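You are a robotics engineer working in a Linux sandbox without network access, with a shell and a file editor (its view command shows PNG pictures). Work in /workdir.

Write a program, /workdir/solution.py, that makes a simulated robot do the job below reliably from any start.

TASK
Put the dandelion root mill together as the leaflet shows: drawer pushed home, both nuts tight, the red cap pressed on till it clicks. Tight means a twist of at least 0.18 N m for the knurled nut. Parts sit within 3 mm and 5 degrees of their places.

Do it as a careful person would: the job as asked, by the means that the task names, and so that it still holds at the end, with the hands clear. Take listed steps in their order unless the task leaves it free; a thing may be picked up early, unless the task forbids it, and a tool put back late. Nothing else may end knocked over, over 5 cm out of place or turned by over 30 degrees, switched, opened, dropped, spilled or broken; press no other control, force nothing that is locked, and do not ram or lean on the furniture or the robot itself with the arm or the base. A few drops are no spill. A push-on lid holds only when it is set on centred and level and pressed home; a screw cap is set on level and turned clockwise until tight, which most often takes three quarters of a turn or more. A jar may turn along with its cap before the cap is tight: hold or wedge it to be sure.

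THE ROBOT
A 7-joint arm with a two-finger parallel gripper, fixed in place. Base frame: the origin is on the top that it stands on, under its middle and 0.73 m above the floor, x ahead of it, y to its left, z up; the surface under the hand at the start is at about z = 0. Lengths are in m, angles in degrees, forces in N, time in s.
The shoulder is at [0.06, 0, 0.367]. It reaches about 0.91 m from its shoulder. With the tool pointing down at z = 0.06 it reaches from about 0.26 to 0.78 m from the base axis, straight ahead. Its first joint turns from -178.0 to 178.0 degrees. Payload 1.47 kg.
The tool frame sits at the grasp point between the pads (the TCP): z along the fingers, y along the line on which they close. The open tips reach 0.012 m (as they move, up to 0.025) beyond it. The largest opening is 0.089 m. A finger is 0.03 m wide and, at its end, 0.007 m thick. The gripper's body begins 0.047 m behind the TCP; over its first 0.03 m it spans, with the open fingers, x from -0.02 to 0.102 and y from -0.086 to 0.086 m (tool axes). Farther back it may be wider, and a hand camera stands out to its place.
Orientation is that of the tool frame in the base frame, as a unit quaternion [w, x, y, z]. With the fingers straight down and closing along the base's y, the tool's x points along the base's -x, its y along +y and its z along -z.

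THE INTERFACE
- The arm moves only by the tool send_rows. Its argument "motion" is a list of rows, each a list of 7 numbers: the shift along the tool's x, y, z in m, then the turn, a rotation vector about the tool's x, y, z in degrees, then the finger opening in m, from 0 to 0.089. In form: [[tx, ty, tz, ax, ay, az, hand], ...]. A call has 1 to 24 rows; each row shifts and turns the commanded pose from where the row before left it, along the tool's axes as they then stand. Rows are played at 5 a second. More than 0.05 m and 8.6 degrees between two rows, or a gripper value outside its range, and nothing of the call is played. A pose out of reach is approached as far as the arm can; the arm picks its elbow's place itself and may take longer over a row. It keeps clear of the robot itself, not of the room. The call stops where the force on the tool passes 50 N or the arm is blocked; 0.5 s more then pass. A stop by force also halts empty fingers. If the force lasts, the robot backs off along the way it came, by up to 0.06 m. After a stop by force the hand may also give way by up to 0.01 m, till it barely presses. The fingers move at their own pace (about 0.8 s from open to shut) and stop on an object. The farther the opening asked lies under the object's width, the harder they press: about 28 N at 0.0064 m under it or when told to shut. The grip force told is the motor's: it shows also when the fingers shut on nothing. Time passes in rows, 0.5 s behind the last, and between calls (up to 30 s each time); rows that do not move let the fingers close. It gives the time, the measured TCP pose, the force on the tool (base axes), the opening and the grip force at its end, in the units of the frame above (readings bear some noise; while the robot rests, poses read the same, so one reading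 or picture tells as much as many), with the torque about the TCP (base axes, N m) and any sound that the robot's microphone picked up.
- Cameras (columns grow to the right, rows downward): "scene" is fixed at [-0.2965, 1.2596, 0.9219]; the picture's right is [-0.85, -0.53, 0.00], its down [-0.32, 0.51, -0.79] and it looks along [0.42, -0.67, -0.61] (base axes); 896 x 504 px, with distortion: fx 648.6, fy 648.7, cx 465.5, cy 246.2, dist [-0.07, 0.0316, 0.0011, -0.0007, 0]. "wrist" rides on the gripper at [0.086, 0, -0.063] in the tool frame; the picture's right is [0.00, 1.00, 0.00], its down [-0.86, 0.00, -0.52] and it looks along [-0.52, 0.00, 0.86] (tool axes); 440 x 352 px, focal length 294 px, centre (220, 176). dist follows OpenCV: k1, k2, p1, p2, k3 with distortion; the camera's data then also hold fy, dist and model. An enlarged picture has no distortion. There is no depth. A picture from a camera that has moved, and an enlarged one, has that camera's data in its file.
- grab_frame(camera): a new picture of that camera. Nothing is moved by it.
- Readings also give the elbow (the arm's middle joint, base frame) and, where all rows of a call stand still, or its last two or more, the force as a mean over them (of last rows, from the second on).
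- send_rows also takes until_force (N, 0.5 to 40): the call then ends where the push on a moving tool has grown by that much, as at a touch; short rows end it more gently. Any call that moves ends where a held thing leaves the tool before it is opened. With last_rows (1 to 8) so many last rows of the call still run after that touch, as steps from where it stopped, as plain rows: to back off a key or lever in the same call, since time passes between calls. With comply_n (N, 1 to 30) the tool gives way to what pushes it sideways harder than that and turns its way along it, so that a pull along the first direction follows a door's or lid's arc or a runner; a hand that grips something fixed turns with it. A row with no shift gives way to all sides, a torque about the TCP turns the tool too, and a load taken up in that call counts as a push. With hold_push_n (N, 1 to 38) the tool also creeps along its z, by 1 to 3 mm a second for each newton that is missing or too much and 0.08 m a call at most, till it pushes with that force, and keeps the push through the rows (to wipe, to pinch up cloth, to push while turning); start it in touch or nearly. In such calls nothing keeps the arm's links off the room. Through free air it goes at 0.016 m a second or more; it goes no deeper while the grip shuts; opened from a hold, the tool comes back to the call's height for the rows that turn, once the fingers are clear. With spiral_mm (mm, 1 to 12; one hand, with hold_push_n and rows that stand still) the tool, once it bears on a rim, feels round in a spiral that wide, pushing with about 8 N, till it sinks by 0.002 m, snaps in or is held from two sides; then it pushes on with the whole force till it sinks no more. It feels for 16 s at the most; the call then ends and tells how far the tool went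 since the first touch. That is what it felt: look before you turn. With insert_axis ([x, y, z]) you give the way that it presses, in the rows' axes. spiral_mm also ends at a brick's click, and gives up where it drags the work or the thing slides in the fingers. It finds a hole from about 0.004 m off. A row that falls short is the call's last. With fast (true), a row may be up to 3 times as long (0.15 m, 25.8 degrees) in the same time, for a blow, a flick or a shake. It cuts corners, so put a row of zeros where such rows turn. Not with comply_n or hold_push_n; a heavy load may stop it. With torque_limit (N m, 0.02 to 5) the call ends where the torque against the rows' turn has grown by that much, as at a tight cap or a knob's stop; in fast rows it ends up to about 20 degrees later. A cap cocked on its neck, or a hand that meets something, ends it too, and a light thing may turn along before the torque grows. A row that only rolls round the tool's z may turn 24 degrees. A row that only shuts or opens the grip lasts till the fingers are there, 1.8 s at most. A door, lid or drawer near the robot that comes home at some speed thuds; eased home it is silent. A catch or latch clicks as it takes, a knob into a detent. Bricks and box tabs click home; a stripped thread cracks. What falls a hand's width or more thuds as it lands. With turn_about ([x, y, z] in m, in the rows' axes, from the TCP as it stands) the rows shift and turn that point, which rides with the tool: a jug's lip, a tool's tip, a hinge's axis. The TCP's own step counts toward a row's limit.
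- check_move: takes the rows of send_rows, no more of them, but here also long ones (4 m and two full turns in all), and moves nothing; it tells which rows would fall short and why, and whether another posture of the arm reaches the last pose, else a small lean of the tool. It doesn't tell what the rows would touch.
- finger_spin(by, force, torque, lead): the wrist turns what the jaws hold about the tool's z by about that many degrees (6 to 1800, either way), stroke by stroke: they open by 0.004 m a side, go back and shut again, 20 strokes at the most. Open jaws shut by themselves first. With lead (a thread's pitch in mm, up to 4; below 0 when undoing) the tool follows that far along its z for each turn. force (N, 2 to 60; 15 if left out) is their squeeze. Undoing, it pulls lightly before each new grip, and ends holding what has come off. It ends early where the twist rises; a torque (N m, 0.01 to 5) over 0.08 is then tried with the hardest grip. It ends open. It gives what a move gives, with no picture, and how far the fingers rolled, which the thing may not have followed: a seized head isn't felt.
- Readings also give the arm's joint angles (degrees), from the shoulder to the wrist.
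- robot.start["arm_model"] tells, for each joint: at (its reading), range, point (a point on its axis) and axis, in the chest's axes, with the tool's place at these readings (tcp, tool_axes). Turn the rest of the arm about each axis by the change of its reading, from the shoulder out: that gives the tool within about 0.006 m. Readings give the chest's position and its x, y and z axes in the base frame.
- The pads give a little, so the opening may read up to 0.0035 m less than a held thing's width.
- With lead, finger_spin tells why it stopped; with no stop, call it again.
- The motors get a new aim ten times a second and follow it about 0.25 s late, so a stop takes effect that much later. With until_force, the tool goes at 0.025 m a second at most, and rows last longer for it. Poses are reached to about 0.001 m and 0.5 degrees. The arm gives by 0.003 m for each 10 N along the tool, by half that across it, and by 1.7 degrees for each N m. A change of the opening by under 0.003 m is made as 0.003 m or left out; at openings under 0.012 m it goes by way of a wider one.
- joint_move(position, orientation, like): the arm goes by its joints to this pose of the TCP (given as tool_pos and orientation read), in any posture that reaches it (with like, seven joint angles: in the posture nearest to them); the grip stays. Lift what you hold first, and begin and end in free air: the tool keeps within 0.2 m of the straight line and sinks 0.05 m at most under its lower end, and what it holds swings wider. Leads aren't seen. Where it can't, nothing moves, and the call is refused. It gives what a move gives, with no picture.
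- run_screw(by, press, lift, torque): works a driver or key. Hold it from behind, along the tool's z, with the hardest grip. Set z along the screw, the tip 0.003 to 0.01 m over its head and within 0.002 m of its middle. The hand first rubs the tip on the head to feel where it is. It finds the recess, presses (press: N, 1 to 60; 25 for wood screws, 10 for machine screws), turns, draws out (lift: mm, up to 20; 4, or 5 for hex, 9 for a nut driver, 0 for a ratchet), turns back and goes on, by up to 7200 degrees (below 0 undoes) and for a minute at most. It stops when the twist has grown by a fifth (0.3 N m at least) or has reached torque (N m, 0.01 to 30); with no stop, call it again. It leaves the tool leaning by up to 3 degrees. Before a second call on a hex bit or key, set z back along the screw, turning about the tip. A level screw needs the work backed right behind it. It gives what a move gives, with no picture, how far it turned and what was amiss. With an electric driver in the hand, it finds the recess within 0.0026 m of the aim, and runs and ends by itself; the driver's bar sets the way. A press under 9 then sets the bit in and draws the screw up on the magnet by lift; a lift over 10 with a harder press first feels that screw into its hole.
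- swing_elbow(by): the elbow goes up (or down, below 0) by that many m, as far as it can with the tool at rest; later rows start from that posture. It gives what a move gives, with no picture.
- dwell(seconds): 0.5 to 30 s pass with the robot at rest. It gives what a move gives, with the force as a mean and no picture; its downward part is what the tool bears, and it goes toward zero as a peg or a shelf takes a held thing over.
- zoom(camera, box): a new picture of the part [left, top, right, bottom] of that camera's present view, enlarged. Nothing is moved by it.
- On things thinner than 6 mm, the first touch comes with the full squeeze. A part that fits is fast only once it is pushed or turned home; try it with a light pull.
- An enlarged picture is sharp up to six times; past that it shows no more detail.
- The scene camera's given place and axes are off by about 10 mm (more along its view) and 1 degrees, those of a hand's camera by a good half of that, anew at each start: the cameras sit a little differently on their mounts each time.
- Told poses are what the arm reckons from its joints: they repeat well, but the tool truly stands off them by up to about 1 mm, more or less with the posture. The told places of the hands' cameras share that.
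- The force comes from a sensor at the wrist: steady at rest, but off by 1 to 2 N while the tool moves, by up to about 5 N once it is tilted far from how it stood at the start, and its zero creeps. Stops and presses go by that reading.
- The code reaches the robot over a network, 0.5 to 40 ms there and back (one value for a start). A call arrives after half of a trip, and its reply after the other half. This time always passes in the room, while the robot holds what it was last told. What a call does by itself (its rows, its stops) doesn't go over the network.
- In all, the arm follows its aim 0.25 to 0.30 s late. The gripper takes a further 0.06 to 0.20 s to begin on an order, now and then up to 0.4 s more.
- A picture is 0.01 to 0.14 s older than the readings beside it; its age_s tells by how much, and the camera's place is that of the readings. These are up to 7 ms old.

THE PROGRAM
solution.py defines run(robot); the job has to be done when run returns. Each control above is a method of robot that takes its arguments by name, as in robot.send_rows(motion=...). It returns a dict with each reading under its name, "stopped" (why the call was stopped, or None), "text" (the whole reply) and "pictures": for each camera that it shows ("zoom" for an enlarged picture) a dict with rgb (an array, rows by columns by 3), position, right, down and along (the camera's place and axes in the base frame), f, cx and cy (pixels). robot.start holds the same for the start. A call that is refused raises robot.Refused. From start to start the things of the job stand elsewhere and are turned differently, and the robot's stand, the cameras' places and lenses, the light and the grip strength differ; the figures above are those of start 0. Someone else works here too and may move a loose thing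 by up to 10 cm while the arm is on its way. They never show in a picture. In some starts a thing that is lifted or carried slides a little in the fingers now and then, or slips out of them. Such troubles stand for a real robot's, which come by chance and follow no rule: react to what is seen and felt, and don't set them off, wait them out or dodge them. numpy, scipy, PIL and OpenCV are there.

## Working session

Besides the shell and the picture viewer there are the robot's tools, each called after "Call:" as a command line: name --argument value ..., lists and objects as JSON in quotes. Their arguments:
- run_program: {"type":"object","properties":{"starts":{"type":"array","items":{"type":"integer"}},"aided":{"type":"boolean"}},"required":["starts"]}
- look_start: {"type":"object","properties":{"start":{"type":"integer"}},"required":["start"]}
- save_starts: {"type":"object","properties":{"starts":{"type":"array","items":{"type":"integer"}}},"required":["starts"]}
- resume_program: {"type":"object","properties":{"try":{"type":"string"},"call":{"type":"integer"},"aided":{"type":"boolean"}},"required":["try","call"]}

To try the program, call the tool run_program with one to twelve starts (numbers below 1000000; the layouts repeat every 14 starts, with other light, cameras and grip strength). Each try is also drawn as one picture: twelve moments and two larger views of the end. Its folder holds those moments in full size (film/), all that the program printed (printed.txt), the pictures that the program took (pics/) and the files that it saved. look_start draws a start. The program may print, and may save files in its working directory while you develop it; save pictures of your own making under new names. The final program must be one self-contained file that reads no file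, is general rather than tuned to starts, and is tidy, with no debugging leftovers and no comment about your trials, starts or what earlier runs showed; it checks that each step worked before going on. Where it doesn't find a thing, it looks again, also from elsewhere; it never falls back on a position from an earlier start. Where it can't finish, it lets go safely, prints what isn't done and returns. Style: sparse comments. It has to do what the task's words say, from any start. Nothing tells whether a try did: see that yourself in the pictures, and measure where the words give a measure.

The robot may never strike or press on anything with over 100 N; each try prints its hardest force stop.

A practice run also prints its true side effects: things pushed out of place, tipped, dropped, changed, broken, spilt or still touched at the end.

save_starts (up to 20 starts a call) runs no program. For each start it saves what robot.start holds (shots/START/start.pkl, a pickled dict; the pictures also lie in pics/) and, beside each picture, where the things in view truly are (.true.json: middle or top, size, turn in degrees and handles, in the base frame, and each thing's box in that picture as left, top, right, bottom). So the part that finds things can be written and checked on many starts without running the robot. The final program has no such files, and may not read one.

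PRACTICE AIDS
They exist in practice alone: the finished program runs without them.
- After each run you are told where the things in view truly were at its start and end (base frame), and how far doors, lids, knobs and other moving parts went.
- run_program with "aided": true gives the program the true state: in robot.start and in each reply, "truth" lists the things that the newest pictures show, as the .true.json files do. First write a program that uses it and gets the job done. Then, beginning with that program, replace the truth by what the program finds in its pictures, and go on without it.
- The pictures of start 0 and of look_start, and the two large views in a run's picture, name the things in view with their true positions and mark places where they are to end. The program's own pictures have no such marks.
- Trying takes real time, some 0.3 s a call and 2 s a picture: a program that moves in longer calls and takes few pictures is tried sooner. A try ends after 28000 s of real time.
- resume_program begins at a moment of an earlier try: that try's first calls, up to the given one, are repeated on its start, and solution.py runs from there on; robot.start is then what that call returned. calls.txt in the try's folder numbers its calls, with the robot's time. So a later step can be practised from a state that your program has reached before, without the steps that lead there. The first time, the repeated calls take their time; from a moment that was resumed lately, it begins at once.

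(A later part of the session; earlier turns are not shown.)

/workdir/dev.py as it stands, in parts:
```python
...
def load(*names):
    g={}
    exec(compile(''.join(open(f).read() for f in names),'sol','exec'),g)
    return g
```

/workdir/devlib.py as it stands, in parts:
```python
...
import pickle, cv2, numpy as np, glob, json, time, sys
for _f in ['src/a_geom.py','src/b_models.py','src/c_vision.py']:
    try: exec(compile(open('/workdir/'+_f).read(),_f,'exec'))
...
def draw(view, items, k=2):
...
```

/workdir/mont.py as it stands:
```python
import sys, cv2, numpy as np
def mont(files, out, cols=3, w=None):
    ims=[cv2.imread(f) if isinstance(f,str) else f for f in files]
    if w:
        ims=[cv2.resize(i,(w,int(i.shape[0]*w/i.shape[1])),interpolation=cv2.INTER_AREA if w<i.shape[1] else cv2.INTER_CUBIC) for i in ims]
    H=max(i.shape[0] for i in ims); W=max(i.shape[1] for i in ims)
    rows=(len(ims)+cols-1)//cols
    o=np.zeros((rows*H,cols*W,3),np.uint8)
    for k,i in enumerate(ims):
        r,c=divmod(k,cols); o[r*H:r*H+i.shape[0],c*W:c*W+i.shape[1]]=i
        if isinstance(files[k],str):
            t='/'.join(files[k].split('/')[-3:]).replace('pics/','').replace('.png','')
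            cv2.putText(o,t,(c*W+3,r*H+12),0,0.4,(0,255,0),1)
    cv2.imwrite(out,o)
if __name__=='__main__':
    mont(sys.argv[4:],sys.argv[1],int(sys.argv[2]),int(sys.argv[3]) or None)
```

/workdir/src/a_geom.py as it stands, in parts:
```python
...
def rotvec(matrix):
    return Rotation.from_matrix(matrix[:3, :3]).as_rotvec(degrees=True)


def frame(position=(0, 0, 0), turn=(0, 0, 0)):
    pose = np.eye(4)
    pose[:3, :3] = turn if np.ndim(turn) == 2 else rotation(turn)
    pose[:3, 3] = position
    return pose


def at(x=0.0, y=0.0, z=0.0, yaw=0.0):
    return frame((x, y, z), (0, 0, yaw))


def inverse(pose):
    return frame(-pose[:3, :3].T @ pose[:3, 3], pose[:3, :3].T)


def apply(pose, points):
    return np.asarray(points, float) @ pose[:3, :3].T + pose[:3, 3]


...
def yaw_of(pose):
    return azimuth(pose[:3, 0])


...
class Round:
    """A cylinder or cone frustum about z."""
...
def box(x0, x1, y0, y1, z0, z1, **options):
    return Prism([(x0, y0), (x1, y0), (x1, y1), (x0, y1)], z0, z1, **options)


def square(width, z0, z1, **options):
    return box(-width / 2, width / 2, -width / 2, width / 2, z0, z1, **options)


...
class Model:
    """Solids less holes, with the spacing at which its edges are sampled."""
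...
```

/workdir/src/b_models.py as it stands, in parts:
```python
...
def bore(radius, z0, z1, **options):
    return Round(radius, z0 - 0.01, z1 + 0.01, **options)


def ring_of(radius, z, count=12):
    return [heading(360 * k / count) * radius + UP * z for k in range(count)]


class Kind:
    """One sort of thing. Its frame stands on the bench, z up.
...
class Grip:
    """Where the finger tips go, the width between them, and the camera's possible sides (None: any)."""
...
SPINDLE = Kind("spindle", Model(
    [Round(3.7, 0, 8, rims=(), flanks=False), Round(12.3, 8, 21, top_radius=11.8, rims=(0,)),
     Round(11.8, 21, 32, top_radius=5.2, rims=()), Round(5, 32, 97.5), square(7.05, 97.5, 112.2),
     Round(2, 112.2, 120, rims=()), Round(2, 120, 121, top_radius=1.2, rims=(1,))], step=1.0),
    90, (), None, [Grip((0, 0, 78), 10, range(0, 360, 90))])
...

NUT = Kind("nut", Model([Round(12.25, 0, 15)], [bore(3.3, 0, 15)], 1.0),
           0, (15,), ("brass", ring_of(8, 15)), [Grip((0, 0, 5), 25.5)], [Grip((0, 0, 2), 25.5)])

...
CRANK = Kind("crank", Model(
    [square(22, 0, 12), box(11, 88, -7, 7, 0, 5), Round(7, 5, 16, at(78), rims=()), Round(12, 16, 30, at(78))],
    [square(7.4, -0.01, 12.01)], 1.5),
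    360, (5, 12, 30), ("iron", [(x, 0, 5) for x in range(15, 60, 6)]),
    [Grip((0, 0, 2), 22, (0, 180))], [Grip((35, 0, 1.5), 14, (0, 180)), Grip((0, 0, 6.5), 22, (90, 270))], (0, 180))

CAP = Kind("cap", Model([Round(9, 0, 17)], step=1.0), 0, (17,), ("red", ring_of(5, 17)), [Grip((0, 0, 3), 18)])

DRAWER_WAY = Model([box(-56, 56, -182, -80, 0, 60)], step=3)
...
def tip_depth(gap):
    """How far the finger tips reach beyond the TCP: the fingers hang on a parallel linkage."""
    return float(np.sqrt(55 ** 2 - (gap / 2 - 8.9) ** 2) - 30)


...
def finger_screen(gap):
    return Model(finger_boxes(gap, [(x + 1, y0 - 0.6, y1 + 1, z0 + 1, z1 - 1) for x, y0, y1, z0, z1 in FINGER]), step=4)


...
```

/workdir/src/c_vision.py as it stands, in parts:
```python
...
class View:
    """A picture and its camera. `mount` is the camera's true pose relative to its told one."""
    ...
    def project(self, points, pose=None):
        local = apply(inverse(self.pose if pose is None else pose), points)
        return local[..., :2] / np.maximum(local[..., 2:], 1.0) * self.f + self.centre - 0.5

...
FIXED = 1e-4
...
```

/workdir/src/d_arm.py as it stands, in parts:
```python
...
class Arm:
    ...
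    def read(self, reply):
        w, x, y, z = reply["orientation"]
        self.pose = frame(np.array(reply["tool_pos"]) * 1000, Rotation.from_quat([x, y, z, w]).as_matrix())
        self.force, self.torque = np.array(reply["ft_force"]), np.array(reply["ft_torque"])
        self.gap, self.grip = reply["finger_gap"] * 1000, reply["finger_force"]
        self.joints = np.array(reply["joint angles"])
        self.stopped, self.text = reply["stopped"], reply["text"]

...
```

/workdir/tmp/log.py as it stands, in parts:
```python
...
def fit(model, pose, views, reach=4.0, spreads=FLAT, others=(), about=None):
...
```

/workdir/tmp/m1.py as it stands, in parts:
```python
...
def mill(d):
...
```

View /workdir/runs/011_start3/film.png

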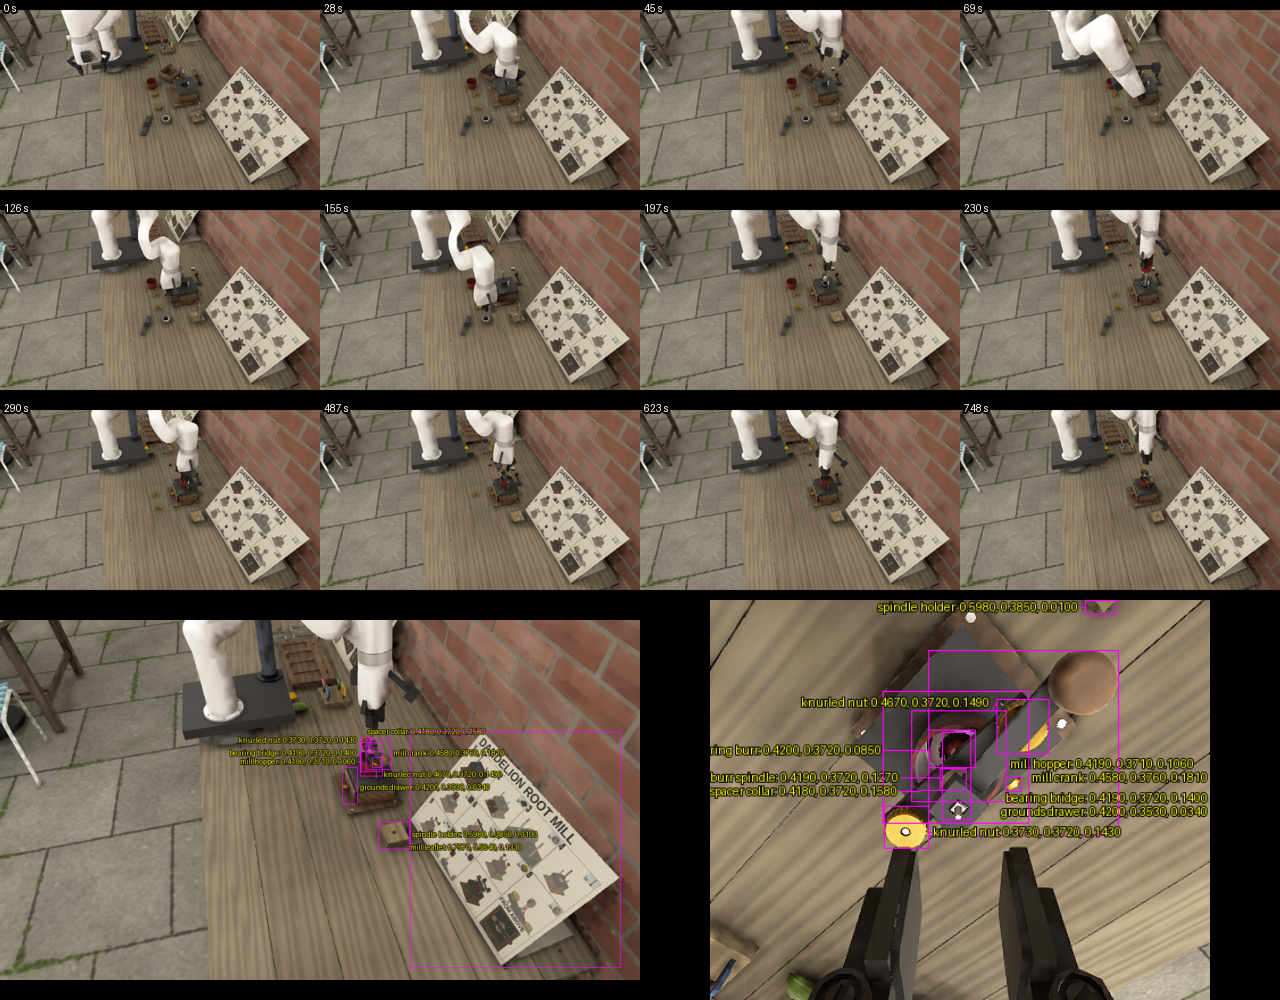

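```bash
cd /workdir && python3 - <<'E'
import re
s=open('src/b_models.py').read()
s=s.replace('''    [Round(3.7, 0, 8, rims=(), flanks=False), Round(12.3, 8, 21, top_radius=11.8, rims=(0,)),
     Round(11.8, 21, 32, top_radius=5.2, rims=()), Round(5, 32, 97.5), square(7.05, 97.5, 112.2),
''','''    [Round(3.7, 0, 8, rims=(), flanks=False), Round(12.05, 8, 21, top_radius=12.6, rims=(0,), flanks=False),
     Round(12.6, 21, 32, top_radius=5.2, rims=(1,), flanks=False), Round(5, 32, 70, rims=()),
     Round(5, 70, 98, rims=(1,), flanks=False), square(7.05, 98, 112.2),
''')
s=s.replace('''NUT = Kind("nut", Model([Round(12.25, 0, 15)], [bore(3.3, 0, 15)], 1.0),
''','''NUT = Kind("nut", Model([Round(7, 0, 5.3, rims=(), flanks=False), Round(12.8, 5.3, 14, rims=(0,)),
                         Round(12.25, 14, 15, rims=(1,), flanks=False)], [bore(3.3, 0, 15)], 1.0),
''')
s=s.replace('''CAP = Kind("cap", Model([Round(9, 0, 17)], step=1.0), 0, (17,), ("red", ring_of(5, 17)), [Grip((0, 0, 3), 18)])
''','''CAP = Kind("cap", Model([Round(9, 0, 14.3), Round(9, 14.3, 17, top_radius=4, rims=(), flanks=False)], step=1.0),
           0, (14.3,), ("red", ring_of(5, 16.5)), [Grip((0, 0, 3), 18)])
''')
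s=s.replace('''[square(22, 0, 12), box(11, 88, -7, 7, 0, 5), Round(7, 5, 16, at(78), rims=()), Round(12, 16, 30, at(78))],
    [square(7.4, -0.01, 12.01)], 1.5),
    360, (5, 12, 30), ("iron", [(x, 0, 5) for x in range(15, 60, 6)]),''','''[square(22, 0, 12.3), box(11, 88, -7, 7, 0, 5.7), Round(7, 5.7, 17, at(78), rims=()), Round(12, 17, 30.5, at(78))],
    [square(7.4, -0.01, 12.31)], 1.5),
    360, (5.7, 12.3, 30.5), ("iron", [(x, 0, 5.7) for x in range(15, 60, 6)]),''')
open('src/b_models.py','w').write(s)
E
cat > tmp/h1.py <<'E'
from devlib import *
L=pickle.load(open('runs/011_start3/log.pkl','rb')); ims=[]
for n in (98,164,206,274,297,227):
    r=[p for p in L['pics'] if p['n']==n][-1]
    m=globals()[r['model'][0]]; m=getattr(m,'model',m)
    tool=r['tool']; v=View(r['pic'],r['mount'],[(finger_screen(round(r['gap'])),tool)])
    hold=inverse(tool)@r['before']; print(n,r['model'],hold[:3,3])
    pinch=tool@at(z=tip_depth(r['gap'])-6)
    best=None
    for dy in (-1.5,0,1.5):
        h=hold.copy(); h[1,3]=1+dy
        p,s=fit(m,tool@h,[v],2,(2,2,.3,.3,.3,1),(),pinch); print('   firm',dy,(inverse(tool)@p)[:3,3],round(s,2))
        if best is None or s>best[1]: best=(p,s)
    for dz in (0,5,10):
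        p,s=fit(m,pinch@frame((0,0,dz))@inverse(pinch)@best[0],[v],3,(4,2,4,1,8,1),(),pinch); print('   loose',dz,(inverse(tool)@p)[:3,3],rotvec(inverse(best[0])@p),round(s,2))
    ims.append(cv2.resize(draw(v,[(m,best[0])],440/v.size[0]),(440,352)))
cv2.imwrite('tmp/m.png',np.vstack([np.hstack(ims[:3]),np.hstack(ims[3:])]))
E
./py tmp/h1.py
```

```text
98 ['SPINDLE'] [ -0.74   0.22 103.56]
   firm -1.5 [ -2.26   0.94 103.26] 0.66
   firm 0 [ -2.24   0.71 103.28] 0.79
   firm 1.5 [ -2.24   0.71 103.28] 0.79
   loose 0 [ -1.82   0.67 102.61] [ 0.04 -0.13  0.03] 0.79
   loose 5 [ -1.9    0.68 102.9 ] [ 0.02 -0.33  0.04] 0.79
   loose 10 [ -2.38   1.79 116.28] [-1.42 -2.86 -0.3 ] 0.41
164 ['NUT'] [-0.18  0.53 30.22]
   firm -1.5 [-0.86  1.4  30.29] 0.98
   firm 0 [-0.84  1.4  30.28] 0.98
   firm 1.5 [-0.84  1.4  30.28] 0.98
   loose 0 [-0.91  1.38 30.34] [ 0.08  0.02 -0.  ] 0.98
   loose 5 [19.45  3.3  19.4 ] [  2.24 -20.57   0.44] 0.36
   loose 10 [-0.31  0.79 37.34] [ 0.97  5.29 -0.04] 0.41
206 ['NUT'] [ 0.29  0.01 30.66]
   firm -1.5 [-0.73  1.54 30.39] 0.98
   firm 0 [-0.73  1.54 30.4 ] 0.98
   firm 1.5 [-0.74  1.54 30.4 ] 0.99
   loose 0 [-0.52  1.53 30.24] [ 0.06 -0.2   0.  ] 0.99
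   loose 5 [-8.96  0.75 44.37] [ -1.66 -11.93   0.13] 0.5
   loose 10 [ 6.18  0.28 32.17] [ 2.67  0.15 -0.07] 0.38
274 ['CRANK'] [-0.2   0.46 27.33]
   firm -1.5 [-2.03 -0.48 27.63] 0.76
   firm 0 [-1.99 -0.42 27.59] 0.69
   firm 1.5 [-2.04 -0.38 27.64] 0.72
   loose 0 [-2.75 -0.36 28.86] [-0.19  1.58  0.01] 0.86
   loose 5 [-1.31 -0.32 33.2 ] [-0.01 -3.07  0.  ] 0.57
   loose 10 [ 3.81 -0.33 32.44] [-0.   -1.63  0.01] 0.59
297 ['CAP'] [-0.82 -1.37 28.36]
   firm -1.5 [-2.49  1.17 27.47] 0.98
   firm 0 [-2.48  1.17 27.47] 0.98
   firm 1.5 [-2.48  1.17 27.46] 0.98
   loose 0 [-1.54  1.26 26.45] [-0.3  -0.01  0.  ] 0.98
   loose 5 [-15.94  -0.21  40.92] [-11.97   4.08  -0.19] 0.58
   loose 10 [-2.82  0.74 35.56] [-14.21   5.58  -0.29] 0.51
227 ['COLLAR'] [-0.16  0.8  29.13]
   firm -1.5 [-0.36  1.75 29.43] 0.93
   firm 0 [-0.35  1.75 29.43] 0.93
   firm 1.5 [-0.35  1.76 29.43] 0.92
   loose 0 [-0.49  1.79 29.56] [-0.06 -0.14 -0.03] 0.93
   loose 5 [-11.25   0.64  41.09] [-7.62  5.92 -0.1 ] 0.52
   loose 10 [ 6.44  1.75 37.35] [0.65 0.69 0.01] 0.36
```

View /workdir/tmp/m.png

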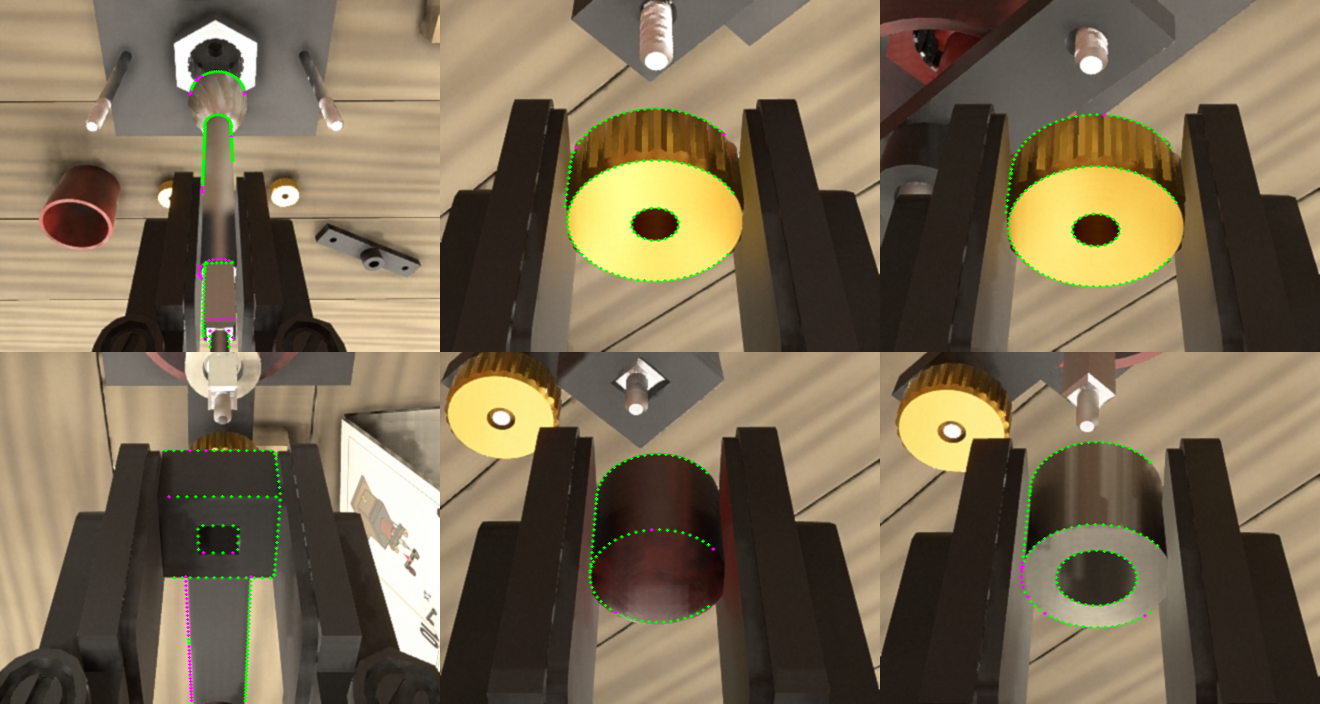

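```bash
cd /workdir && cat > tmp/h2.py <<'E'
from devlib import *
L=pickle.load(open('runs/011_start3/log.pkl','rb')); ims=[]; mill=L['mill']
TIP=Model([Round(5,90,98,rims=(1,),flanks=False),square(7.05,98,112.2),Round(2,112.2,120,rims=(0,)),Round(2,120,121,top_radius=1.2,rims=(1,))],step=0.6)
def get(n):
    r=[p for p in L['pics'] if p['n']==n][-1]
    m=globals()[r['model'][0]]; m=getattr(m,'model',m)
    return r,m,View(r['pic'],r['mount'],[(finger_screen(round(r['gap'])),r['tool'])])
for n in (227,274,297,240,236,142):
    r,m,v=get(n); oth=[(m,r['after'])] if n!=240 else []
    if n==297: oth=[(CRANK.model,mill@at(-2,0,165,6))]
    res=[fit(TIP,mill@at(dx,dy,66,yaw),[v],2,(2,2,FIXED,FIXED,FIXED,10),oth) for yaw in (0,-22,22,45) for dx,dy in ((0,0),(-1.5,0),(1.5,0),(0,1.5),(0,-1.5))]
    res.sort(key=lambda f:-f[1])
    for p,s in res[:4]: d=inverse(mill)@p; print(n,d[:3,3],round(yaw_of(d),1),round(s,2))
    im=draw(v,[(TIP,res[0][0])],1320/v.size[0]); c=(v.project(apply(res[0][0],(0,0,110)))*1320/v.size[0]).astype(int)
    im=cv2.copyMakeBorder(im,220,220,220,220,0); ims.append(im[c[1]+44:c[1]+396,c[0]:c[0]+440])
cv2.imwrite('tmp/m.png',np.vstack([np.hstack(ims[:3]),np.hstack(ims[3:])]))
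for n,x in ((175,-47),(215,47)):
    r,m,v=get(n)
    for sp in ((FIXED,FIXED,5,FIXED,FIXED,FIXED),(.3,.3,5,FIXED,FIXED,FIXED),(2,2,5,FIXED,FIXED,FIXED)):
        p,s=max((fit(NUT.model,mill@at(x,0,136+dz),[v],2,sp) for dz in (0,3,6)),key=lambda f:f[1]); print(n,(inverse(mill)@p)[:3,3],round(s,2))
E
./py tmp/h2.py
```

```text
227 [-1.81 -0.98 66.  ] -0.1 0.87
227 [-1.81 -0.98 66.  ] -0.3 0.87
227 [-1.81 -0.99 66.  ] -0.2 0.87
227 [-1.81 -1.   66.  ] -0.2 0.87
274 [-1.25 -0.58 66.  ] -0.5 0.76
274 [-1.25 -0.58 66.  ] -0.3 0.75
274 [-1.26 -0.56 66.  ] -0.1 0.73
274 [-1.24 -0.6  66.  ] -0.9 0.73
297 [-1.94 -0.88 66.  ] -1.1 0.74
297 [-2.18 -1.08 66.  ] 9.7 0.74
297 [-2.19 -1.08 66.  ] 9.6 0.73
297 [-2.2  -1.08 66.  ] 8.0 0.73
240 [-1.66 -1.27 66.  ] -3.2 0.66
240 [-1.61 -1.27 66.  ] -2.7 0.64
240 [-1.62 -1.3  66.  ] -1.6 0.64
240 [-1.59 -1.28 66.  ] -2.5 0.63
236 [-1.57 -0.96 66.  ] 1.0 0.9
236 [-1.58 -0.98 66.  ] 1.5 0.9
236 [-1.58 -0.98 66.  ] 1.3 0.89
236 [-1.58 -0.98 66.  ] 1.3 0.89
142 [-0.  0. 66.] -0.0 0.0
142 [-1.5 -0.  66. ] -0.0 0.0
142 [ 1.5  0.  66. ] -0.0 0.0
142 [-0.   1.5 66. ] -0.0 0.0
175 [-47.    -0.   134.88] 0.81
175 [-47.09  -0.32 135.04] 0.87
175 [-47.05  -0.35 135.13] 0.88
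215 [ 47.     0.   141.73] 0.79
215 [ 47.19   0.25 141.79] 0.79
215 [ 47.38   0.13 142.2 ] 0.79
```

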